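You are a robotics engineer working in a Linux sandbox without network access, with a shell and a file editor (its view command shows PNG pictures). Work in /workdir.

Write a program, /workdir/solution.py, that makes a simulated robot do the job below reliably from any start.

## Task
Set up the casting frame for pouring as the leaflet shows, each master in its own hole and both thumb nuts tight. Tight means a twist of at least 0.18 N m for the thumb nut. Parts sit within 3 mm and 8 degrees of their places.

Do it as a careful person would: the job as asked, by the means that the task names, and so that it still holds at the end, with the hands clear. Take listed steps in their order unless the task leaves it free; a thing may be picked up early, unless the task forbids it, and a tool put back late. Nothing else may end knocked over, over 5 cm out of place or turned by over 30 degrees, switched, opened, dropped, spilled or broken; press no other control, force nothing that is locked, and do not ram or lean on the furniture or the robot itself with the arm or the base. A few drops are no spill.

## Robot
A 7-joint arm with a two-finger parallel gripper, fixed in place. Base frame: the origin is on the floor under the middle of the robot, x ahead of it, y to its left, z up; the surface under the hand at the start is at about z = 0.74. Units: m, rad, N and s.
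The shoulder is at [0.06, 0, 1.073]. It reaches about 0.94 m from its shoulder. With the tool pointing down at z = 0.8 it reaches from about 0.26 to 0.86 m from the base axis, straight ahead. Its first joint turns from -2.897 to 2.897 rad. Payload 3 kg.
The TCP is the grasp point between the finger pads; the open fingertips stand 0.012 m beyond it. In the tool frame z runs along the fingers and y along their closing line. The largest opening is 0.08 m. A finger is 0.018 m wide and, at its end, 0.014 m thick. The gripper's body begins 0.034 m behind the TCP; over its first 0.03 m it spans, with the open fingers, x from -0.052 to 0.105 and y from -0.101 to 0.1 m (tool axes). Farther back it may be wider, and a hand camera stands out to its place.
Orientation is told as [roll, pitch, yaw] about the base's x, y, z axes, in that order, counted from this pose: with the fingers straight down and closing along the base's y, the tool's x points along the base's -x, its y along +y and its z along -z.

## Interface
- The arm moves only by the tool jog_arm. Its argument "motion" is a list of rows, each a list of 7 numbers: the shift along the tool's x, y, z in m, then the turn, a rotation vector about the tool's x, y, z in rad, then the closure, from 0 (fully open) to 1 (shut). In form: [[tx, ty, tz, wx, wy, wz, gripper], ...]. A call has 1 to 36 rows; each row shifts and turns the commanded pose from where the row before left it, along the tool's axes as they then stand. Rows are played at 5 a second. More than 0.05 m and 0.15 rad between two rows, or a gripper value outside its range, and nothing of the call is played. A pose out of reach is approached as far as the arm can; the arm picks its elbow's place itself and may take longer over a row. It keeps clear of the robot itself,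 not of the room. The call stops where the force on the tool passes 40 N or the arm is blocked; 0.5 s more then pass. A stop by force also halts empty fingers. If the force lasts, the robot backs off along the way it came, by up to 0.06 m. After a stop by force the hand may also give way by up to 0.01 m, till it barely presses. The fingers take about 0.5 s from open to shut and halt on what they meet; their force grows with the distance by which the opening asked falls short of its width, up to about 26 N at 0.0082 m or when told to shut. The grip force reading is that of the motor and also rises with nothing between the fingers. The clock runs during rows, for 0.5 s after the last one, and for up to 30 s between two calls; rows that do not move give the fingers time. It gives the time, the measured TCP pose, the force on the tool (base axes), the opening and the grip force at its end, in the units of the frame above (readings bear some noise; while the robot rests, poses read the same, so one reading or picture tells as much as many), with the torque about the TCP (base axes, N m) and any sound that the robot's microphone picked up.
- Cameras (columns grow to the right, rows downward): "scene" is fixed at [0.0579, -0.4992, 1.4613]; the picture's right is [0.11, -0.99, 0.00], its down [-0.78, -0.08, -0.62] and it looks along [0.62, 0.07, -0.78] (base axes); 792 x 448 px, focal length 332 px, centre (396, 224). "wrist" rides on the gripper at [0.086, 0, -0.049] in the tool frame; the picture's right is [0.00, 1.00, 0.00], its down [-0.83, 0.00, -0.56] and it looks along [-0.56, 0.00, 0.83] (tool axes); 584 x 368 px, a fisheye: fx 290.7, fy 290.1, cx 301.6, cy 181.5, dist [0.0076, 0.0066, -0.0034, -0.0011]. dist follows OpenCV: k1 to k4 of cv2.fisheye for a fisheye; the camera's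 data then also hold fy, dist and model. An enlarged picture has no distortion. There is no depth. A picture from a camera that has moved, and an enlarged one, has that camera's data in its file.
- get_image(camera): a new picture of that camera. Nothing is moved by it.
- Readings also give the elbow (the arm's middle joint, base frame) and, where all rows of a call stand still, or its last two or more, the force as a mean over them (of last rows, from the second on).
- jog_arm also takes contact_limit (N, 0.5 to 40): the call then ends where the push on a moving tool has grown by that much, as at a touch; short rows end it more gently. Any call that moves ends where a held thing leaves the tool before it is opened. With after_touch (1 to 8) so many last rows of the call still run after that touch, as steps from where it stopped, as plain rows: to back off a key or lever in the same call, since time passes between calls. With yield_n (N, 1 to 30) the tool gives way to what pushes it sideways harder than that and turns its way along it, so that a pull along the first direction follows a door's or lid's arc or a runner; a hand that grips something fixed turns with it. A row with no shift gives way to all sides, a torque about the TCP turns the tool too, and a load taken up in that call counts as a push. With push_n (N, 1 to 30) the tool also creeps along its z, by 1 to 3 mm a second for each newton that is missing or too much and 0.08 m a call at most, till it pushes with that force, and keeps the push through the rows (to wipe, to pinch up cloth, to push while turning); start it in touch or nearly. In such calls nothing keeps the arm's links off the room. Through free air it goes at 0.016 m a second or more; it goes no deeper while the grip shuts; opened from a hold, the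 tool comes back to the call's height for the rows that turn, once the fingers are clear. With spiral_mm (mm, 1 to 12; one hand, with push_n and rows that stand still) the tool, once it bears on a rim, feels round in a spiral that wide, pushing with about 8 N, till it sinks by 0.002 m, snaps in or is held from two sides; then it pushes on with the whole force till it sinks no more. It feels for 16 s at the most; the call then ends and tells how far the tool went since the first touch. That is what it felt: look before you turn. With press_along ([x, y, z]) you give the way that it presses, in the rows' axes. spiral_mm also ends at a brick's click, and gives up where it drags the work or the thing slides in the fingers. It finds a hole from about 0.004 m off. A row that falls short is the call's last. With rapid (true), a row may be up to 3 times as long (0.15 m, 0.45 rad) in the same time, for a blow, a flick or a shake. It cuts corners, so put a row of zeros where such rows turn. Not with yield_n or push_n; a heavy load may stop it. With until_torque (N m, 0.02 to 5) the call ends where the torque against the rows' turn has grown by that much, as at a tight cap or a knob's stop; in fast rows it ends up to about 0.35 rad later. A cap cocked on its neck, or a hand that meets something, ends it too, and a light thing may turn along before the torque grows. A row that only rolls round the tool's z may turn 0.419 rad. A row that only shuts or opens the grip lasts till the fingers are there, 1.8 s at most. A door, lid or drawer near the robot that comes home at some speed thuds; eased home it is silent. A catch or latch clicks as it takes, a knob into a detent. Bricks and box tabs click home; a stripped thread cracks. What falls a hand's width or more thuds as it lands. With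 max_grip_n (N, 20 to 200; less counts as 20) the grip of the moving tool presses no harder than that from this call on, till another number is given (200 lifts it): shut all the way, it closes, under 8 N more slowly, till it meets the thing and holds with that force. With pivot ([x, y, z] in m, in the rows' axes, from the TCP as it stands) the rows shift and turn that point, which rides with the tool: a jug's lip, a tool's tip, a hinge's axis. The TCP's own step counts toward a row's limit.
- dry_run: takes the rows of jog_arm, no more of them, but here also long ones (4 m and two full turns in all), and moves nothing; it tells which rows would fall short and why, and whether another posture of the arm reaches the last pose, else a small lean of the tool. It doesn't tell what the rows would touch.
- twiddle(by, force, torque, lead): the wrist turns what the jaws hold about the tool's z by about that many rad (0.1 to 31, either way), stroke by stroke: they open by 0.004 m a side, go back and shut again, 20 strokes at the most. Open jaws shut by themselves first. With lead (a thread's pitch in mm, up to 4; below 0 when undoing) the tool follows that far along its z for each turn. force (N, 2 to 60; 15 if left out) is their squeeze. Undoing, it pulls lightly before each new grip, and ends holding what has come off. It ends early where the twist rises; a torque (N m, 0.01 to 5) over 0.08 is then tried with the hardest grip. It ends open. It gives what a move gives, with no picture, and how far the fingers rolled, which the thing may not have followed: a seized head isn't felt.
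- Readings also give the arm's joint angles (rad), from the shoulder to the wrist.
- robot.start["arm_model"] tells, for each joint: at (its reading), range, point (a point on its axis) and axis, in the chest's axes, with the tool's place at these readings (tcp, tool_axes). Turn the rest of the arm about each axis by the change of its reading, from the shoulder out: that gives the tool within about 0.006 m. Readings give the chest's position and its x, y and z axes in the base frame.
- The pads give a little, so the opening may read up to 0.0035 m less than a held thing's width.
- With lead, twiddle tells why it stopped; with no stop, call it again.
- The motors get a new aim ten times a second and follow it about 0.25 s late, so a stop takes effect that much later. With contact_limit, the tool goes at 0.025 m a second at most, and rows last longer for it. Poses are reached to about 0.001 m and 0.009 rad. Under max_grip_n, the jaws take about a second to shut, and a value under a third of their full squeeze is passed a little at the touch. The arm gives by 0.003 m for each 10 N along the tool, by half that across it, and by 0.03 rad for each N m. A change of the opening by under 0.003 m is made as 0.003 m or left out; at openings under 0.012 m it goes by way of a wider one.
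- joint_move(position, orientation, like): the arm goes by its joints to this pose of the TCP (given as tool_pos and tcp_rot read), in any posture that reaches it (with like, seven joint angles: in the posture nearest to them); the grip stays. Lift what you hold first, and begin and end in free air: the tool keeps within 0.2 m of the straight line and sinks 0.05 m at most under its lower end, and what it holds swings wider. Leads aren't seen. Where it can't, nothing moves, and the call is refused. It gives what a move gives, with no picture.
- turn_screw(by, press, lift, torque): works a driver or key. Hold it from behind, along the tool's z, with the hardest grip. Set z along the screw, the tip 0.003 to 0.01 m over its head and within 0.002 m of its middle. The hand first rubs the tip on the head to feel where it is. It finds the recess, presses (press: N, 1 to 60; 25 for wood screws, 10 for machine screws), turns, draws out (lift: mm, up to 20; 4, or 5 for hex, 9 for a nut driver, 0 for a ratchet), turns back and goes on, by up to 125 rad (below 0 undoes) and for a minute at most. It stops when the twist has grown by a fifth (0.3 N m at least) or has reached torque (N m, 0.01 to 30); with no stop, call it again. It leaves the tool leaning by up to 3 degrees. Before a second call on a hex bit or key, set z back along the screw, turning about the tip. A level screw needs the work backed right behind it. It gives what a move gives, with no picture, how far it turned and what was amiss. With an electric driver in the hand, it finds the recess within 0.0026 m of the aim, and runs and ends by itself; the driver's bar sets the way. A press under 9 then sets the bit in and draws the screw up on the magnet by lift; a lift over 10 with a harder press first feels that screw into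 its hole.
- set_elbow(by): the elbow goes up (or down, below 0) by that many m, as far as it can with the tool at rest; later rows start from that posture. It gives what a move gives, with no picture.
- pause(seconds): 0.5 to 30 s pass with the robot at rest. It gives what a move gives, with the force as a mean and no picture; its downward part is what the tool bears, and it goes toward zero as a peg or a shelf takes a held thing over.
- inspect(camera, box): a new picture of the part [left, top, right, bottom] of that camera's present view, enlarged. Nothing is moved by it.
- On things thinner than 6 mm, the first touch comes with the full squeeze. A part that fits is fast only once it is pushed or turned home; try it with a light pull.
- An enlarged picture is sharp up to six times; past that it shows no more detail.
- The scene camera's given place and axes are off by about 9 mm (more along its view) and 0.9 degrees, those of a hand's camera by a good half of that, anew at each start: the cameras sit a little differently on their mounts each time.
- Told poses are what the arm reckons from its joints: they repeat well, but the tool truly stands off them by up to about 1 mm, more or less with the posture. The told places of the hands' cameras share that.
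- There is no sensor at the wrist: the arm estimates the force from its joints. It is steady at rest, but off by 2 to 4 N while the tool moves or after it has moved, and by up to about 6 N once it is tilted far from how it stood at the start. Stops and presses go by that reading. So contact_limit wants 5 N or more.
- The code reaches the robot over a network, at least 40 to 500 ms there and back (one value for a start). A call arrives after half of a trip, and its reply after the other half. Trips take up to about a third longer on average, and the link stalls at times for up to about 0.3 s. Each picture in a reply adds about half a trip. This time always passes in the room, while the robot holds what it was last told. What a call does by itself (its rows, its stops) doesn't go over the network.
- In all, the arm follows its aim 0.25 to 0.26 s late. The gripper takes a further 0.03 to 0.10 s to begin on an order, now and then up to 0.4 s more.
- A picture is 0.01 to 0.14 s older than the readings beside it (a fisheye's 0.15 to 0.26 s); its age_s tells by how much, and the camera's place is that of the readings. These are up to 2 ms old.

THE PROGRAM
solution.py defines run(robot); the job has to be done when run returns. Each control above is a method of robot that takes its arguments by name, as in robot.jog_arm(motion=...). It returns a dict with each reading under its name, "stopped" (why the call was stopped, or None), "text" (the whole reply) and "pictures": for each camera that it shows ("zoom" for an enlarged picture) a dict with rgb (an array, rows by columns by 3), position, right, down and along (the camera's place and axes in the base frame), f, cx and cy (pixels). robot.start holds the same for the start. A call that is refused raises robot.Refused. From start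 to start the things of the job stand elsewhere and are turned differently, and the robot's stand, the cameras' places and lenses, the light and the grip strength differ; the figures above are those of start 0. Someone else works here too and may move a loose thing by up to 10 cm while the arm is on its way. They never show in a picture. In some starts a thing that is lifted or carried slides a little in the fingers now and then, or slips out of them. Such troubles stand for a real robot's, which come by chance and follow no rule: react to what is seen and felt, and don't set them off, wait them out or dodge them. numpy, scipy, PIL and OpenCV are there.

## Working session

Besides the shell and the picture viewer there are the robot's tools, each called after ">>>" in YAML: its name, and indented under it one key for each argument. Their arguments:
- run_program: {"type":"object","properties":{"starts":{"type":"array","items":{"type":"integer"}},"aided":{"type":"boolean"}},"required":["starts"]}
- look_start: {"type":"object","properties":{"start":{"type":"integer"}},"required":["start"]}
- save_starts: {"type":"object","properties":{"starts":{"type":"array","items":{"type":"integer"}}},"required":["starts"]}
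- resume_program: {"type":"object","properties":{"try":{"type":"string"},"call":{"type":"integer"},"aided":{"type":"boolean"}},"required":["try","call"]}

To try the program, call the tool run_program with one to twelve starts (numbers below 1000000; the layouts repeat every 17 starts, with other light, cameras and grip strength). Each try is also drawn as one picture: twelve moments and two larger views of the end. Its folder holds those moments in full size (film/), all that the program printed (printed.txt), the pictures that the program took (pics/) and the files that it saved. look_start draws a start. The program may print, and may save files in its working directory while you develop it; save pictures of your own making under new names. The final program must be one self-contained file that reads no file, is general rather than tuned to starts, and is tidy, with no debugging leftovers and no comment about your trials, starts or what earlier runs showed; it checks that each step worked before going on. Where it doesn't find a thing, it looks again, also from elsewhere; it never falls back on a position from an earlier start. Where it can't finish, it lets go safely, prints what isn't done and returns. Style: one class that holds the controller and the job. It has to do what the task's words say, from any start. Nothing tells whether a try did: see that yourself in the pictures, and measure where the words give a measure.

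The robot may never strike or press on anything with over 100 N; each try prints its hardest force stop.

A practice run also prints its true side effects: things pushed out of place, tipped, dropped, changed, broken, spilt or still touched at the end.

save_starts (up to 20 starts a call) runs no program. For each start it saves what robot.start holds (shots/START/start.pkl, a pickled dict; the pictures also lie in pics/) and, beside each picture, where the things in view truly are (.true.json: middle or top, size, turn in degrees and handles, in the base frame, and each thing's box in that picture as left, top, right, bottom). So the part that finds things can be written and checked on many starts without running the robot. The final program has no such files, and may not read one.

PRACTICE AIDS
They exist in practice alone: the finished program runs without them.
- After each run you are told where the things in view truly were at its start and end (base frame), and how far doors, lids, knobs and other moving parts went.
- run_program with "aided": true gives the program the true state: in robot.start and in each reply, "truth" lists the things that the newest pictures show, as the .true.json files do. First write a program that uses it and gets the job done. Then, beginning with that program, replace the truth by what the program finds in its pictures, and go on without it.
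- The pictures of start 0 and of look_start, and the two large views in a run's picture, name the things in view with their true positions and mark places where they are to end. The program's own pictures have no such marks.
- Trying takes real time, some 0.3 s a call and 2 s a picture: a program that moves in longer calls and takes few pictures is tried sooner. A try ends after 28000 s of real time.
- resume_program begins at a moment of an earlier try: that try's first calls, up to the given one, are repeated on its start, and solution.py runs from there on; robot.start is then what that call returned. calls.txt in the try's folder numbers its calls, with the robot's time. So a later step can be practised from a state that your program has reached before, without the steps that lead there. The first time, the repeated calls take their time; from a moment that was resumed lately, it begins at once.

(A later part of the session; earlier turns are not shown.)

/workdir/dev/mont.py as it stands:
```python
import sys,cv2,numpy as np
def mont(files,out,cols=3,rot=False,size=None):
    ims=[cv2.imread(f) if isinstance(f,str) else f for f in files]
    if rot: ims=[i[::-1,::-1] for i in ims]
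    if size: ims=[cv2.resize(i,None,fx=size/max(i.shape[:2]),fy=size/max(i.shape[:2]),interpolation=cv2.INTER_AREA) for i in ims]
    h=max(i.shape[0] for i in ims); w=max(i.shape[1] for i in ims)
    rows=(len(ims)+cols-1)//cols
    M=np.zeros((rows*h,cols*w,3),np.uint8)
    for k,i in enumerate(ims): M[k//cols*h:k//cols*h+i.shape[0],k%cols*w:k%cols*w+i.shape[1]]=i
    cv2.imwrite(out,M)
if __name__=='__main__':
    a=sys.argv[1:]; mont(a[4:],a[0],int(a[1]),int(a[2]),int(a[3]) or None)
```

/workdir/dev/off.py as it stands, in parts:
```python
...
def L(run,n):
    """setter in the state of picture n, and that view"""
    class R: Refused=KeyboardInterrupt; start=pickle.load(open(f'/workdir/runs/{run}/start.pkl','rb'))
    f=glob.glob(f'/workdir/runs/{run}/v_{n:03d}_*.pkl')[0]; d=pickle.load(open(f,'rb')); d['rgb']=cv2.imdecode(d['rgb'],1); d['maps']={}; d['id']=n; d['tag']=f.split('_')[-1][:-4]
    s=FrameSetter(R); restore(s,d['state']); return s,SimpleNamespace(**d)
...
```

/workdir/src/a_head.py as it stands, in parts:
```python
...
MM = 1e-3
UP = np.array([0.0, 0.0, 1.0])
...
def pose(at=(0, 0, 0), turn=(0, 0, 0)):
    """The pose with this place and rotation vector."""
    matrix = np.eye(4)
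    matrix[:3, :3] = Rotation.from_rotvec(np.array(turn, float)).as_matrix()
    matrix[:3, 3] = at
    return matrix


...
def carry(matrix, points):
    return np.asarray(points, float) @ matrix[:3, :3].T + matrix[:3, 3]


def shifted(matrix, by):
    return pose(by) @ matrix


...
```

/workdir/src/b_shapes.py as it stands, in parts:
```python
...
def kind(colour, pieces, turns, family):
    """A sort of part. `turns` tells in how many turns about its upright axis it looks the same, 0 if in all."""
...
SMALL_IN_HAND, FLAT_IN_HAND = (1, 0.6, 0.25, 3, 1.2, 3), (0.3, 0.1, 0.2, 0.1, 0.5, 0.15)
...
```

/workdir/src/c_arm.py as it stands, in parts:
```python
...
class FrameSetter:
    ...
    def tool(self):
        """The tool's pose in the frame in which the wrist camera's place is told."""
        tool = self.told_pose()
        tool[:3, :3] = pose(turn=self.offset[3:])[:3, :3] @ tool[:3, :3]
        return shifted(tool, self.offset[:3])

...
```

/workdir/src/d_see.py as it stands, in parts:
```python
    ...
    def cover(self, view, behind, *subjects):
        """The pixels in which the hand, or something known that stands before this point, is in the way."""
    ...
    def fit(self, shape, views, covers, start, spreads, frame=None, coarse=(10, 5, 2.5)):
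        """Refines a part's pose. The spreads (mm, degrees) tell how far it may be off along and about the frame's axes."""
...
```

```bash
cd /workdir && cut -c1-180 runs/036_start1061/log.txt | grep -v " lower False\| fit v\|fit_plate\|empty_hand\|is_home True\|measure_held\|jog_arm stopped in row .*force on the tool" | head -70; echo; cut -c1-180 runs/035_start1064/log.txt | grep -v " lower False\| fit v\|fit_plate\|empty_hand\|is_home True\|measure_held" | grep -B6 -A6 "SETBACK in insert"
```

```text
 781.7 #402  ===== cone move 0 4 real 323
 792.1 #408  fit_anew v1 [537.6 -396.9 749.9 y-13.2 t89.8] 0.85
 792.1 #408  plan_parking cone None
 804.9 #414  fit_anew v4 [533.2 -241.5 739.1 y-51.6 t0.0] 0.89
 804.9 #414  plan_parking thumb nut at [ 0.2  0.2 17. ] pitch 0 w 29.9 goal [408.0 -334.0 739.0 y-75.0 t0.0]
 822.4 #424  pick width 29.4 force [0.1, 0.3, -2.0] [ 0.1  0.  17.1] [  0.    0.  -44.9]
 840.5 #435  set_down 
 840.5 #435  ===== cone move 1 4 real 357
 851.1 #441  fit_anew v9 [537.4 -397.1 749.8 y-14.6 t90.8] 0.80
 851.1 #441  plan_parking cone None
 865.7 #447  fit_anew v12 [408.4 -333.6 739.3 y-21.2 t0.0] 0.91
 865.7 #447  plan_parking thumb nut at [ 0.3  0.  17. ] pitch 0 w 29.9 goal [352.0 -454.0 739.0 y-45.0 t0.0]
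 881.5 #457  pick width 28.6 force [0.7, 0.5, -2.2] [ 0.3  0.  17.5] [ 0.1 -0.4 -0.4]
 882.8 #458       ! jog_arm stopped in row 4: the held thing left the tool; the commande force: [0.7, -0.3, -0.5] wrist_torque: [0.2, -0.11, 0.08] width: 0.0052
 882.8 #458  SETBACK in travel the thumb nut slipped out of the fingers
 922.1 #486  spot_parts v16 missing [] tilted ['cone[537.4 -397.5 749.5 y-13.1 t92.4]', 'owl[458.0 -510.0 752.4 y-18.7 t94.9]', 'thumb nut[404.9 -330.4 742.4 y-0.2 t25.8]']
 922.1 #486  ===== review
 948.4 #492  review []
 948.4 #492  ===== cone move 2 4 real 433
 959.4 #498  fit_anew v32 [537.5 -397.0 749.9 y165.8 t91.3] 0.87
 959.4 #498  plan_parking cone None
 983.9 #507  rake [533.3 -419.0 754.0 y0.8 t0.0] pull [-0.8 57.   0. ] force [0.3, -0.6, -1.3]
1021.8 #535  spot_parts v35 missing [] tilted ['cone[537.6 -347.8 748.8 y-0.8 t90.0]', 'owl[458.1 -510.0 752.3 y-18.4 t94.2]', 'thumb nut[405.0 -330.0 742.2 y-0.0 t26.0]']
1021.8 #535  ===== review
1048.5 #541  review []
1048.5 #541  ===== cone move 3 4 real 500
1059.4 #547  fit_anew v51 [538.2 -347.8 749.3 y0.2 t90.1] 0.86
1059.4 #547  plan_parking cone at [ -4.3 -10.   15.1] pitch 62 w 19.7 goal [355.0 -455.3 739.3 y89.5 t12.0]
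1080.8 #557  pick width 18.6 force [0.2, 0.3, -2.5] [-8.7  0.  16.5] [-60.6 -40.  100.2]
1105.2 #569  set_down 
1105.2 #569  ===== cone move 4 4 real 533
1116.3 #575  fit_anew v56 [355.8 -457.5 739.3 y98.9 t0.0] 0.88
1116.3 #575  plan_placing at [-1.  -1.  22.9] pitch 12 w 19.7 goal [640.4 -152.7 749.0 y-34.0 t0.0]
1134.7 #585  pick width 18.9 force [-0.3, -0.4, -0.8] [-3.2  0.1 22.5] [-14.2  -6.1 134.1]
1158.6 #598  insert [0.1 0.0 -0.4 y-0.0 t0.2]
1164.8 #602  ===== cone move 5 4 real 569
1178.4 #608  fit_anew v64 [640.9 -152.2 749.7 y-19.0 t1.9] 0.80
1178.4 #608  ===== owl move 0 6 real 579
1192.5 #614  fit_anew v67 [459.4 -510.0 752.8 y-18.4 t94.3] 0.82
1192.5 #614  plan_parking owl at [ 4.3  8.2 37.1] pitch 62 w 26.4 goal [352.0 -454.0 739.0 y-90.0 t0.0]
1212.1 #624  pick width 25.2 force [-0.2, -0.6, -1.5] [-28.9  -0.5  26. ] [ 32.  -56.2 -53. ]
1234.1 #635  set_down 
1234.1 #635  ===== owl move 1 6 real 609
1245.3 #641  fit_anew v72 [352.8 -454.6 739.1 y-90.5 t0.1] 0.91
1245.3 #641  plan_placing at [ 0.   1.3 43. ] pitch 0 w 26.6 goal [638.1 -188.7 749.0 y-94.2 t0.0]
1265.2 #651  pick width 25.6 force [1.3, -0.3, -1.1] [ 1.8  0.4 43.2] [   0.1    0.1 -104.7]
1283.4 #663  insert [0.1 0.0 -0.3 y-0.1 t0.3]
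1289.7 #667  ===== owl move 2 6 real 647
1299.3 #673  fit_anew v80 [638.1 -188.3 749.0 y-93.9 t0.2] 0.91
1299.3 #673  ===== stand_clear
1304.3 #676  stand_clear 
1304.3 #676  END real 656

 782.9 #461       ! jog_arm stopped in row 9: the force on the tool changed by as much a force: [-0.1, 1.4, 1.0] wrist_torque: [-0.19, 0.21, 0.13] width: 0.0055
 783.9 #462  rise 10.9
 792.5 #469       ! jog_arm stopped in row 9: the force on the tool changed by as much a force: [-0.2, -0.1, 0.3] wrist_torque: [-0.07, 0.05, 0.17] width: 0.0055
 793.4 #470  rise 10.6
 802.0 #477       ! jog_arm stopped in row 9: the force on the tool changed by as much a force: [-1.3, -0.2, 1.4] wrist_torque: [-0.15, 0.28, 0.19] width: 0.0055
 802.8 #478  rise 10.5
 802.8 #478  SETBACK in insert the long wall does not go home
 805.3 #479  plan_parking long wall at [ 8.7 -0.1 70.4] pitch 0 w 7.5 goal [528.0 -490.0 739.6 y-30.0 t0.0]
 817.9 #485       ! jog_arm stopped in row 5: the force on the tool changed by as much a force: [1.2, 0.7, 0.2] wrist_torque: [-0.2, 0.23, 0.24] width: 0.0055
 823.7 #489  set_down 
 862.5 #516  spot_parts v151 missing [] tilted ['long wall[526.3 -491.3 742.6 y-30.0 t90.0]', 'thumb nut[404.6 43.4 743.2 y-16.4 t21.7]']
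 862.5 #516  ===== review
 881.3 #522  review []
```

```bash
cd /workdir && mkdir -p bak/c13_4 && cp src/*.py bak/c13_4/ && cut -c1-170 runs/035_start1064/log.txt | awk '$1>672 && $1<740' ; cut -c1-170 runs/035_start1064/log.txt | awk '$1>802 && $1<825'
```

```text
 674.1 #378  fit_plate v122 0.79 moved [-0.0 0.4 -0.0 y-0.0 t0.0]
 674.1 #378  fit v122 0.78 moved [0.1 -0.2 0.3 y0.0 t0.7]
 674.1 #378  is_home True [0.1 -0.2 0.3 y-0.0 t0.7]
 674.1 #378  fit v122 0.89 moved [-0.2 -0.1 -0.1 y0.7 t1.2]
 674.1 #378  is_home True [-0.2 -0.1 -0.1 y0.7 t1.2]
 674.1 #378  fit v122 0.91 moved [0.2 0.3 -0.2 y-0.0 t0.5]
 674.1 #378  is_home True [0.2 0.3 -0.2 y-0.0 t0.5]
 674.1 #378  fit v122 0.90 moved [0.1 -0.1 -0.3 y-0.2 t0.6]
 674.1 #378  is_home True [0.1 -0.1 -0.3 y-0.0 t0.6]
 674.1 #378  fit v122 0.74 moved [-0.1 -0.1 -0.4 y0.0 t0.8]
 674.1 #378  is_home True [-0.1 -0.1 -0.4 y0.0 t0.8]
 674.1 #378  fit v122 0.88 moved [0.0 0.2 0.1 y0.5 t0.4]
 674.1 #378  is_home True [0.0 0.2 0.1 y0.5 t0.4]
 674.1 #378  fit v122 0.91 moved [0.2 0.0 -0.3 y0.1 t0.1]
 674.1 #378  is_home True [0.2 0.0 -0.3 y0.1 t0.1]
 674.1 #378  fit v122 0.88 moved [-0.1 0.0 0.1 y0.3 t0.4]
 674.1 #378  is_home True [-0.1 0.0 0.1 y0.3 t0.4]
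 674.1 #378  review []
 674.1 #378  ===== long wall move 0 8 real 686
 685.2 #384  fit_anew v125 [551.8 303.3 745.9 y90.5 t0.1] 0.89
 685.2 #384  plan_placing at [ 9.  0. 68.] pitch 0 w 6.0 goal [706.6 14.2 748.4 y89.9 t0.0]
 692.0 #387  fit v128 0.89 moved [0.0 0.7 0.0 y0.1 t0.1]
 698.4 #391  lower False miss [-0.1 -0.3  0.3]
 702.2 #394  pick width 5.6 force [0.0, -0.1, -1.0] [ 9.   0.  68.3] [0.  0.2 0. ]
 706.5 #396  fit v129 0.77 moved [-0.1 0.0 -0.0 y0.1 t0.1]
 706.5 #396  measure_held [ 9.1  0.  68.3] [0.  0.4 0.1]
 706.5 #397  fit_plate v130 0.75 moved [-0.1 -0.1 0.0 y-0.0 t0.0]
 713.6 #401  lower False miss [ 0.5  0.8 -0.9]
 713.6 #402  fit v131 0.75 moved [-0.0 0.0 -0.1 y-0.1 t0.0]
 713.6 #402  measure_held [ 9.   0.  68.3] [ 0.   0.2 -0.1]
 713.6 #403  fit_plate v132 0.75 moved [-0.2 0.2 0.0 y-0.0 t0.0]
 715.8 #404  lower False miss [-0.  -0.7  1.6]
 718.5 #405       ! jog_arm stopped in row 10: the force on the tool changed by as much  force: [0.2, -0.2, 1.1] wrist_torque: [-0.02, 0.16, 0.2] width: 0.0055
 719.4 #406  rise 10.2
 722.2 #408  lower False miss [ 0.1  0.  -0.3]
 722.2 #409  fit v133 0.76 moved [0.4 0.1 -0.1 y-0.0 t0.3]
 722.2 #409  measure_held [ 8.6  0.1 68.4] [ 0.  -0.1 -0. ]
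 722.2 #410  fit_plate v134 0.72 moved [0.0 -0.1 0.0 y0.0 t0.0]
 725.4 #412  lower False miss [-0.1  0.4  0.1]
 727.8 #413       ! jog_arm stopped in row 9: the force on the tool changed by as much a force: [0.0, 0.6, 1.4] wrist_torque: [-0.03, 0.08, 0.22] width: 0.0055
 728.7 #414  rise 10.2
 731.0 #416  lower False miss [0.3 0.1 0.3]
 731.0 #417  fit v135 0.79 moved [0.3 0.1 -0.1 y0.0 t0.3]
 731.0 #417  measure_held [ 8.6  0.1 68.4] [ 0.  -0.1  0. ]
 731.0 #418  fit_plate v136 0.74 moved [-0.0 0.0 0.0 y0.0 t0.0]
 734.4 #420  lower False miss [ 0.1  0.  -0.4]
 736.9 #421       ! jog_arm stopped in row 9: the force on the tool changed by as much a force: [-0.8, 0.6, 0.3] wrist_torque: [-0.24, 0.13, 0.05] width: 0.0055
 737.8 #422  rise 10.6
 802.8 #478  rise 10.5
 802.8 #478  SETBACK in insert the long wall does not go home
 805.3 #479  plan_parking long wall at [ 8.7 -0.1 70.4] pitch 0 w 7.5 goal [528.0 -490.0 739.6 y-30.0 t0.0]
 816.2 #484  lower False miss [ 0.4 -0.7  3.4]
 817.9 #485       ! jog_arm stopped in row 5: the force on the tool changed by as much a force: [1.2, 0.7, 0.2] wrist_torque: [-0.2, 0.23, 0.24] width: 0.0055
 823.7 #489  set_down 
```

```bash
cd /workdir/dev && cat > t128.py <<'E'
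from off import *
import sys
runs=sorted(glob.glob('/workdir/runs/03[25]_*'))[int(sys.argv[1])::2]
for r in runs:
    run=r.split('/')[-1]; last=None
    for f in sorted(glob.glob(r+'/v_*_measureheld.pkl')):
        n=int(f.split('/')[-1][2:5])
        if n<100: continue
        s,v=L(run,n); p=s.held
        if p.kind.small: continue
        key=s.gripped.tobytes()
        if key==last: continue
        last=key
        point=carry(v.tool@s.in_hand,p.kind.middle); cover=s.cover(v,point,p); g=v.tool@s.gripped; frame=v.tool@pose(carry(s.gripped,s.contact))
        sc=[s.fit(p.kind,[v],[cover],shifted(g,-d*MM*UP),FLAT_IN_HAND,frame,coarse=())[1] for d in (-2,0,2,4,6,8,10)]
        b=int(np.argmax(sc))
        print(run[-4:],n,p.name[:5],' '.join('%.2f'%x for x in sc),'<<<< %d %.2f'%(2*b-2,sc[b]-sc[1]) if b>1 and sc[b]>sc[1]+0.01 else '')
E
(python3 t128.py 0 > /tmp/a1.txt 2>&1 & python3 t128.py 1 > /tmp/a2.txt 2>&1; wait); cat /tmp/a1.txt /tmp/a2.txt | sort -k3,3 -s > /tmp/a3.txt; wc -l /tmp/a3.txt; grep "<<<" /tmp/a3.txt; echo; grep "^1033\|^1064" /tmp/a3.txt | grep long; grep long /tmp/a3.txt | head -12
```

```text
108 /tmp/a3.txt
1020 180 clamp 0.57 0.66 0.73 0.74 0.59 0.41 0.10 <<<< 4 0.09
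1054 174 clamp 0.68 0.85 0.93 0.83 0.64 0.38 0.27 <<<< 2 0.08
1033 119 long  0.75 0.80 0.86 0.88 0.86 0.80 0.73 <<<< 4 0.08
1033 205 long  0.79 0.79 0.81 0.78 0.70 0.70 0.79 <<<< 2 0.02
1035 141 long  0.75 0.89 0.90 0.87 0.83 0.76 0.71 <<<< 2 0.01
1055 154 long  0.89 0.94 0.96 0.95 0.88 0.34 0.40 <<<< 2 0.03
1064 129 long  0.77 0.77 0.79 0.86 0.93 0.95 0.92 <<<< 8 0.18
1064 181 long  0.55 0.71 0.81 0.87 0.92 0.84 0.68 <<<< 6 0.22
1032 139 long  0.77 0.84 0.85 0.75 0.51 0.38 0.23 <<<< 2 0.01
1056 137 long  0.79 0.84 0.86 0.85 0.81 0.79 0.74 <<<< 2 0.02
1058 154 long  0.93 0.95 0.97 0.94 0.90 0.80 0.40 <<<< 2 0.01
1060 132 long  0.87 0.90 0.92 0.87 0.82 0.72 0.61 <<<< 2 0.02
1020 160 short 0.53 0.52 0.52 0.61 0.80 0.84 0.88 <<<< 10 0.35
1023 152 short 0.84 0.88 0.89 0.87 0.80 0.76 0.71 <<<< 2 0.02
1035 177 short 0.89 0.92 0.94 0.94 0.92 0.89 0.85 <<<< 2 0.02
1055 190 short 0.68 0.94 0.96 0.93 0.85 0.44 0.38 <<<< 2 0.02
1064 217 short 0.70 0.85 0.90 0.92 0.90 0.88 0.84 <<<< 4 0.07
1025 194 short 0.57 0.65 0.74 0.79 0.85 0.85 0.88 <<<< 10 0.23
1054 149 short 0.74 0.82 0.91 0.91 0.92 0.89 0.85 <<<< 6 0.10
1056 162 short 0.92 0.95 0.97 0.96 0.94 0.91 0.84 <<<< 2 0.02
1060 146 short 0.79 0.89 0.91 0.93 0.89 0.85 0.65 <<<< 4 0.04

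1033 119 long  0.75 0.80 0.86 0.88 0.86 0.80 0.73 <<<< 4 0.08
1033 161 long  0.90 0.87 0.83 0.77 0.70 0.66 0.72 
1033 172 long  0.83 0.86 0.84 0.80 0.77 0.71 0.79 
1033 205 long  0.79 0.79 0.81 0.78 0.70 0.70 0.79 <<<< 2 0.02
1064 129 long  0.77 0.77 0.79 0.86 0.93 0.95 0.92 <<<< 8 0.18
1064 171 long  0.91 0.91 0.54 0.47 0.70 0.46 0.39 
1064 176 long  0.88 0.91 0.53 0.49 0.69 0.43 0.36 
1064 181 long  0.55 0.71 0.81 0.87 0.92 0.84 0.68 <<<< 6 0.22
1064 192 long  0.89 0.92 0.91 0.89 0.81 0.74 0.64 
1020 124 long  0.89 0.88 0.86 0.72 0.53 0.69 0.75 
1020 135 long  0.92 0.93 0.88 0.79 0.62 0.71 0.71 
1023 124 long  0.73 0.74 0.74 0.74 0.72 0.66 0.61 
1023 135 long  0.78 0.79 0.79 0.77 0.70 0.65 0.57 
1027 126 long  0.84 0.86 0.81 0.75 0.65 0.56 0.53 
1027 137 long  0.90 0.93 0.92 0.85 0.77 0.67 0.60 
1031 154 long  0.96 0.94 0.88 0.74 0.61 0.65 0.65 
1031 165 long  0.96 0.94 0.88 0.79 0.72 0.81 0.82 
1033 119 long  0.75 0.80 0.86 0.88 0.86 0.80 0.73 <<<< 4 0.08
1033 161 long  0.90 0.87 0.83 0.77 0.70 0.66 0.72 
1033 172 long  0.83 0.86 0.84 0.80 0.77 0.71 0.79 
1033 205 long  0.79 0.79 0.81 0.78 0.70 0.70 0.79 <<<< 2 0.02
```

```bash
cd /workdir && wc -l src/*.py && cat build.sh && ls bak | tail -5 && diff -r src bak/c13_4 && echo same
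```

```text
    99 src/a_head.py
   213 src/b_shapes.py
   147 src/c_arm.py
   392 src/d_see.py
   284 src/e_survey.py
   356 src/f_plan.py
   506 src/g_job.py
  1997 total
#!/bin/sh
# ./build.sh final | dev [extra.py]
cd /workdir
if [ "$1" = final ]; then cat src/*.py > solution.py; else cat src/*.py dev/harness.py $2 > solution.py; fi
python3 -m py_compile solution.py && wc -l solution.py
c7_0
c8_0
c9_0
src_01_0756
src_ctx5_start
same
```

```bash
cd /workdir && cat src/a_head.py src/b_shapes.py
```

```text
"""Sets up the casting frame: masters, walls, clamp bar and thumb nuts, in the leaflet's order.

Every part is measured by fitting its shape to the wrist camera's pictures: on the table, in the
fingers and at its place. Poses are 4 x 4 matrices in m; the parts' dimensions are given in mm.
"""
from contextlib import suppress
from itertools import chain, islice, product
from types import SimpleNamespace

import cv2
import numpy as np
from scipy import ndimage
from scipy.spatial import ConvexHull, cKDTree
from scipy.spatial.transform import Rotation

MM = 1e-3
UP = np.array([0.0, 0.0, 1.0])
SHOULDER = np.array([0.06, 0.0, 0.0])
FINGERS_DOWN = np.diag([-1.0, 1.0, -1.0, 1.0])


def pose(at=(0, 0, 0), turn=(0, 0, 0)):
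    """The pose with this place and rotation vector."""
    matrix = np.eye(4)
    matrix[:3, :3] = Rotation.from_rotvec(np.array(turn, float)).as_matrix()
    matrix[:3, 3] = at
    return matrix


def upright(at, yaw):
    return pose(at, yaw * UP)


def inverse(matrix):
    return np.linalg.inv(matrix)


def carry(matrix, points):
    return np.asarray(points, float) @ matrix[:3, :3].T + matrix[:3, 3]


def shifted(matrix, by):
    return pose(by) @ matrix


def about(point, turn):
    """The move that turns things about a point."""
    return pose(point, turn) @ pose(-np.asarray(point))


def turn_of(matrix):
    return Rotation.from_matrix(matrix[..., :3, :3]).as_rotvec()


def yaw_of(matrix):
    return np.arctan2(matrix[1, 0], matrix[0, 0])


def tilt_of(matrix):
    return np.arccos(np.clip(matrix[2, 2], -1, 1))


def wrap(angle):
    return (angle + np.pi) % (2 * np.pi) - np.pi


def norm(vectors):
    return np.linalg.norm(vectors, axis=-1)


def heading(angle):
    return np.array([np.cos(angle), np.sin(angle), 0.0])


def polar(point):
    """Bearing and distance from the shoulder's upright axis."""
    x, y = point[0] - SHOULDER[0], point[1] - SHOULDER[1]
    return np.arctan2(y, x), np.hypot(x, y)


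def to_course(tool):
    """A tool pose as bearing, distance, height, lean (two numbers) and roll, in which paths are drawn."""
    bearing, distance = polar(tool[:3, 3])
    local = upright((0, 0, 0), -bearing) @ tool @ FINGERS_DOWN
    axis = np.cross(UP, local[:3, 2])
    lean = axis / max(norm(axis), 1e-9) * tilt_of(local)
    roll = yaw_of(pose(turn=-lean) @ local)
    return np.array([bearing, distance, tool[2, 3], lean[0], lean[1], wrap(roll - MID_ROLL) + MID_ROLL])


def from_course(course):
    bearing, distance, height, side, forward, roll = course
    return (upright(SHOULDER + distance * heading(bearing) + height * UP, bearing)
            @ pose(turn=(side, forward, 0)) @ upright((0, 0, 0), roll) @ FINGERS_DOWN)


MID_ROLL = 0.785
CAMERA = pose((0.086, 0, -0.049))
CAMERA[:3, :3] = np.array([[0, -0.8277, -0.5611], [1, 0, 0], [0, -0.5611, 0.8277]]) / np.hypot(0.8277, 0.5611)


def ball(x, y, z, *radii):
    count = 260 if max(radii) > 5 else 70
    height = (np.arange(count) + 0.5) * 2 / count - 1
    around = np.arange(count) * np.pi * (3 - np.sqrt(5))
    unit = np.c_[np.sqrt(1 - height ** 2) * np.cos(around), np.sqrt(1 - height ** 2) * np.sin(around), height]
    return (unit * radii * (1 + 1.5 / count) + [x, y, z]) * MM


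def rod(*ends):
    return np.vstack([ball(*ends[:4]), ball(*ends[4:])])


def drum(*levels, x=0):
    """A round piece through these heights and radii."""
    ring = np.array([heading(angle) for angle in np.arange(40) * np.pi / 20])
    return np.vstack([ring * radius + [x, 0, z] for z, radius in zip(levels[::2], levels[1::2])]) * MM


def block(xs, ys, zs):
    return np.array([(x, y, z) for x in xs for y in ys for z in zs]) * MM


def pair(piece, axis=0):
    return piece, piece * np.where(np.arange(3) == axis, -1, 1)


def skin(pieces, spacing):
    """Points about this far apart on the faces of convex pieces."""
    points = []
    for piece in pieces:
        for a, b, c in piece[ConvexHull(piece).simplices]:
            count = int(max(norm(b - a), norm(c - a), norm(c - b)) / spacing) + 1
            u, v = np.array(np.triu_indices(count + 1))[..., None] / count
            points.append(a + (b - a) * u + (c - a) * (1 - v))
    points = np.vstack(points)
    return points[np.unique(np.round(points / spacing), axis=0, return_index=True)[1]]


def before_lens(piece, depths):
    """What is left of a convex piece where its corners' depths are positive."""
    front = depths > 0
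    shares = depths[front, None] / (depths[front, None] - depths[~front])
    cuts = piece[front, None] + shares[..., None] * (piece[~front] - piece[front, None])
    return np.vstack([piece[front], cuts.reshape(-1, 3)])


def figure(*pieces):
    """A master's origin is the end of its peg, and it faces along -y."""
    return [drum(0, 4, 1.1, 5, 6, 5), drum(6.1, 10, 16.3, 10, 17, 9.2), *pieces]


def long_wall():
    def length(x0, x1):
        return np.vstack([block((x0, x1), (-3, 3), (0, 70)), block((x0 + 1, x1 - 1), (-1.5, 1.5), (72,))])
    return [block((-95, 95), (-3, 3), (0, 36)), length(-76.1, 76.1), *pair(length(82.9, 95))]


def short_wall():
    return [block((-61, 61), (-3, 3), (36, 72)), block((-42.1, 42.1), (-3, 3), (0, 72)),
            *pair(block((48.9, 61), (-3, 3), (0, 72)))]


def fingers(opening):
    half = opening / 2 / MM
    pad = block((-9, 9), (half, half + 14), (-6, 12))
    link = np.vstack([block((-9, 9), (half + 6, half + 14), (-6,)), block((-11, 11), (half + 12, half + 26), (-25, -34))])
    return [*pair(pad, 1), *pair(link, 1)]


def kind(colour, pieces, turns, family):
    """A sort of part. `turns` tells in how many turns about its upright axis it looks the same, 0 if in all."""
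    corners = np.vstack(pieces)
    corners = corners[ConvexHull(corners).vertices]
    return SimpleNamespace(colour=colour, pieces=pieces, turns=turns, family=family, corners=corners,
                           middle=UP * corners[:, 2].max() / 2, radius=np.ptp(corners, axis=0).max() / 2,
                           small=family in ("master", "nut"), sunk=11 * MM if family == "wall" else -1,
                           skin=skin(pieces, 1.5 * MM), highest_grip=52 * MM)


KINDS = {
    "cone": kind("white", figure(drum(17, 9.1, 27.8, 4.9)), 0, "master"),
    "pawn": kind("green", figure(
        ball(0, 0, 51.5, 7.1), ball(0, 0, 43, 7.8, 7.8, 1.5), drum(23, 7.4, 43, 3.0),
        ball(0, 0, 18, 12.5, 12.5, 6)), 0, "master"),
    "mushroom": kind("red", figure(
        ball(0, 0, 41.5, 13.1, 13.1, 6.8), drum(18, 5, 38, 3.5), ball(0, 0, 17.3, 10, 10, 1.9),
        rod(7.4, -3.7, 19.3, 1.9, 10.1, -5, 27.5, 1.8), ball(9.7, -4.9, 27.3, 4.1, 4.1, 2.5)), 1, "master"),
    "penguin": kind("blue", figure(
        rod(0, -6.1, 47.5, 2.1, 0, -12.4, 46.5, 0.4), ball(0, 0, 29.8, 10.2, 9.4, 15.8), ball(0, -0.9, 47.5, 6.8),
        *pair(rod(9.1, 0, 39, 2.7, 14.1, 0.7, 25.5, 1.3)), *pair(ball(4.1, -7.8, 17.5, 2.8, 4.5, 1.2)),
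        ball(0, 9.6, 18.2, 3.6, 4.2, 1.9)), 1, "master"),
    "owl": kind("purple", figure(
        ball(0, 0, 31.5, 11.8, 10.5, 17.3), ball(0, -0.9, 48, 10.5, 9.1, 8.3), *pair(rod(5.6, 0, 52.2, 3, 9.1, 0, 58.5, 0.7)),
        *pair(ball(10.5, 1.2, 32.5, 2.8, 7, 11.2)), *pair(ball(4.1, -8.5, 18.2, 3.2, 3.9, 1.7)),
        rod(0, -9.1, 47.2, 1.9, 0, -11.6, 44.5, 0.5)), 1, "master"),
    "cat": kind("yellow", figure(
        ball(0, 1.9, 26.6, 9.2, 10.3, 11.1), ball(0, -1.5, 36.6, 6.5, 6.2, 8.1), ball(0, -3.4, 46.6, 6.9, 6.1, 5.8),
        *pair(rod(3.6, -2.6, 49.3, 2.5, 5.3, -2.6, 54.8, 0.7)), *pair(rod(2.9, -5.5, 34, 2.5, 3, -7.1, 18, 2.6)),
        *pair(ball(6.6, -1.4, 18, 2.8, 7, 2.2)), rod(0, 11.6, 19, 1.5, 9.4, 10, 18.4, 1.8),
        rod(9.4, 10, 18.4, 1.8, 12.2, 0.7, 18.4, 1.8), rod(12.2, 0.7, 18.4, 1.8, 11.1, -7, 18.6, 0.6)), 1, "master"),
    "rabbit": kind("pink", figure(
        ball(0, 2.2, 24.1, 8, 10.2, 9), ball(0, -4.7, 35.1, 5.5, 6.6, 5.1), *pair(ball(2.9, -1.4, 45.1, 1.9, 1.4, 7.8)),
        ball(0, 12.8, 21.2, 2.9), *pair(rod(2.6, -6.3, 27.6, 1.6, 2.3, -7.6, 17.8, 2.1)),
        *pair(ball(5.8, -0.9, 17.9, 2.7, 8.1, 2.3))), 1, "master"),
    "long wall": kind("teal", long_wall(), 2, "wall"),
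    "short wall": kind("orange", short_wall(), 2, "wall"),
    "clamp bar": kind("black", [block((-119, 119), (-10, 10), (0, 12))], 2, "bar"),
    "thumb nut": kind("yellow or glare", [drum(0, 9, 4, 9), drum(4, 14.6, 4.6, 15.1, 13.4, 15.1, 14, 14.6)], 0, "nut"),
}
# To the pads, the penguin with its flippers, feet and tail is one lump that tapers from the flippers up.
KINDS["penguin"].highest_grip = 32 * MM
KINDS["penguin"].skin = skin([*KINDS["penguin"].pieces[:3], np.vstack(KINDS["penguin"].pieces[3:])], 1.5 * MM)

# The leaflet's steps: each part's x, y, z and turn on the plate, whose FRONT label lies towards -y.
STEPS = [
    [("cone", 54, 20, 10, 0), ("mushroom", -18, 20, 10, 0), ("penguin", -54, 20, 10, 0), ("pawn", 18, 20, 10, 0)],
    [("cone", -54, -20, 10, 0), ("rabbit", 54, -20, 10, 0), ("owl", -18, -20, 10, 0), ("cat", 18, -20, 10, 0)],
    [("long wall", 0, 45.5, 8.8, 0), ("long wall", 0, -45.5, 8.8, 0)],
    [("short wall", 79.5, 0, 8.8, 90), ("short wall", -79.5, 0, 8.8, 90)],
    [("clamp bar", 0, 0, 80.8, 0)],
    [("thumb nut", -106, 0, 92.8, 0), ("thumb nut", 106, 0, 92.8, 0)],
]
PLATE_TOP, STUD_TOP = 16 * MM, 107 * MM
PLATE = kind("grey", [block((-122, 122), (-70, 70), (0, 16))], 1, "plate")
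STUDS = pair(drum(16, 4, 105, 4, 107, 2.6, x=106))
PLATE_SKIN = np.vstack([PLATE.skin, skin(STUDS, 1.5 * MM)])
LABEL = kind("label", [block((-24, 24), (-66, -54), (15.8, 16))], 1, "label")
LEAFLET = kind("grey", [carry(pose((0, 0, 2 * MM), (-np.pi / 6, 0, 0)), block((-211, 211), (0, 3), (0, 300)))], 1, "leaflet")

# The hand's points with the fingers shut, and the way each moves as they open.
FINGER = np.vstack([block(np.linspace(-wide, wide, 7), np.linspace(inner, outer, 6), (z,)) for z, wide, inner, outer in (
    (12, 9, 0, 14), (6, 9, 0, 14), (0, 9, 0, 14), (-6, 9, 0, 14), (-11, 9.5, 6, 17), (-16, 10, 8, 20), (-21, 10.5, 10, 23),
    (-25, 11, 12, 26), (-30, 11, 12, 26))])
BODY = np.vstack([
    block(np.linspace(-24, 24, 10), np.linspace(-104, 104, 41), (-34,)),
    block((-24, 24), np.linspace(-104, 104, 41), (-42, -50)),
    block((-32, 32), np.linspace(-104, 104, 31), (-60, -75, -97)),
    block(np.linspace(-52, -28, 5), np.linspace(-20, 20, 7), (-46, -65, -83)),
    block(np.linspace(32, 85, 9), (-12, 0, 12), (-75,)),
    *[block((x,), np.linspace(-12, 12, 5), (z,)) for x, z in ((79, -66), (89, -60), (99, -53), (106, -63), (112, -74))],
    drum(-115, 46, -150, 60, -200, 60)])
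HAND = np.vstack([*pair(FINGER, 1), BODY])
HAND_TRAVEL = np.outer(np.repeat([0.5, -0.5, 0], [len(FINGER), len(FINGER), len(BODY)]), [0, 1, 0])
WRIST = ball(0, 0, 0, 60)[:130:2]

# The survey's map of the table.
CELL = 4 * MM
GRID = np.stack(np.meshgrid(np.arange(-0.5, 1.1, CELL), np.arange(-1.05, 1.05, CELL), [0]), -1)[:, :, 0]


def plate_edges():
    """Points on the edges of the plate's top faces, with the directions that lead off those faces."""
    marks = []

    def rectangle(x0, x1, y0, y1, sign=1):
        for side, x, y in (-sign, x0, y0), (sign, x1, y1):
            marks.extend((u, y, 0, side) for u in np.linspace(x0 + 3, x1 - 3, int(x1 - x0) // 6))
            marks.extend((x, v, side, 0) for v in np.linspace(y0 + 3, y1 - 3, int(y1 - y0) // 5))

    for xs in (-121, -83.5), (-75.5, 75.5), (83.5, 121):
        for ys in (-69, -49.5), (-41.5, 41.5), (49.5, 69):
            rectangle(*xs, *ys)
    rectangle(-24, 24, -66, -54, -1)
    for _, x, y, _, _ in STEPS[0] + STEPS[1]:
        marks.extend((x + 6.1 * u, y + 6.1 * v, -u, -v) for u, v, _ in map(heading, np.arange(16) * np.pi / 8))
    marks = np.array(marks)
    return np.c_[marks[:, :2] * MM, np.full(len(marks), PLATE_TOP)], np.c_[marks[:, 2:], np.zeros(len(marks))]


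PLATE_EDGES, PLATE_EDGE_NORMALS = plate_edges()

# Ranges of hue (degrees), saturation, and brightness as a share of the table's.
COLOURS = {
    "wood": (25, 50, 0.22, 0.6, 0.15, 9), "yellow": (28, 60, 0.66, 1, 0.2, 9), "orange": (8, 26, 0.62, 1, 0.15, 9),
    "red": (348, 367, 0.6, 1, 0.15, 9), "pink": (320, 358, 0.28, 0.62, 0.3, 9), "purple": (248, 305, 0.28, 1, 0.1, 9),
    "blue": (208, 242, 0.36, 1, 0.12, 9), "teal": (162, 198, 0.42, 1, 0.1, 9), "green": (75, 145, 0.33, 1, 0.1, 9),
    "grey": (0, 360, 0, 0.22, 0.35, 9), "white": (0, 360, 0, 0.26, 0.8, 9), "black": (0, 360, 0, 0.6, 0, 0.33),
    "label": (340, 375, 0.22, 1, 0.3, 9), "glare": (48, 72, 0.25, 1, 1.1, 9), "steel": (0, 360, 0, 0.33, 0, 9),
}
WOOD_RATIOS = np.array([1.145, 1.0, 0.712])

# Each sweep over the table: its turn away from the plate, its width, and the distances and leans of its two rings of views.
SWEEPS = (0, 1, ((0.5, 0.22), (0.66, 0.1))), (0.17, 1.1, ((0.4, 0.35), (0.69, 0.1))), (-0.17, 1.25, ((0.45, 0.3), (0.62, 0.1)))
# Each view of the plate for measuring the camera's mount: its swing round the base, the side it looks from, and its lean.
CALIBRATION_VIEWS = [(0, 0, -0.15), (0, -0.7, 0.5), (0, -1.5, 0.15), (0.3, 0, 0.2),
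                     (0, 0.7, 0.3), (0, 2.6, 0.45), (0, 1.6, 0.1), (-0.3, 0, 0.2)]
# The hand's leans (degrees) in the plane of its pads that are tried for a grasp.
PITCHES = 0, -12, 12, -24, 24, -35, 35, -45, 45
MOST_SETBACKS, MOST_MOVES = 30, 16
GRIP = 26  # N
TIGHT = 0.27  # N m, with a margin over the 0.18 that is asked for
LEAD = 1.25 * MM  # of the studs' thread
NUT_OPENING, RAKE = 48 * MM, 60 * MM  # the fingers' openings round a nut and for raking
RELEASE = 7 * MM  # how much wider than a part the fingers open to let it go
PRESS, SWIVEL = 3 * MM, np.radians(12)  # for drawing a leaning part upright on the table
SLOT_PLAY = 1.7 * MM  # how far a long wall may be off lengthwise
UPRIGHT_REACH = 0.78

# How far over its seat a part first meets the frame, how far over it it may be let go, the push (N) that it may get,
# and the stride in which it feels lengthwise for its entry. The camera hardly sees a wall or the bar slide in the fingers.
INSERTIONS = {"master": (6 * MM, 2.5 * MM, 11, 1), "long wall": (8 * MM, 5.5 * MM, 12, 0), "short wall": (72 * MM, 40 * MM, 12, 2.7),
              "clamp bar": (27 * MM, 14 * MM, 10, 2.7), "thumb nut": (15 * MM, 11 * MM, 7, 1)}
# Where to try next when a part is stopped at its entry: in strides along the tool's level x, and in mm along its y.
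ASIDE = np.array([(0, 0), (0, 0), (1, 0), (-1, 0), (0, 0.8), (0, -0.8), (2, 0), (-2, 0), (1, 1.5), (-1, -1.5)]) * MM
# How far (mm, degrees) the plate may be off, along and about its axes: when it is known to rest on the table, and before.
LEVEL, FREE = (9, 9, 0.15, 0.02, 0.02, 5), (9, 9, 9, 1.5, 1.5, 5)
# How far (mm, degrees) a part may sit off its grasp, along and about the tool's axes.
SMALL_IN_HAND, FLAT_IN_HAND = (1, 0.6, 0.25, 3, 1.2, 3), (0.3, 0.1, 0.2, 0.1, 0.5, 0.15)
# The searches for a part that has slid: how far (mm) below its grasp each starts, its spreads, and its coarse passes by colour.
SLIDES = ([(drop, (6, 1, 9, 8, 15, 8), (10, 5, 2.5)) for drop in (0, 6)]
          + [(drop, (1.5, 1, 2, 4, 4, 4), ()) for drop in np.arange(1.5, 11, 1.5)])
```

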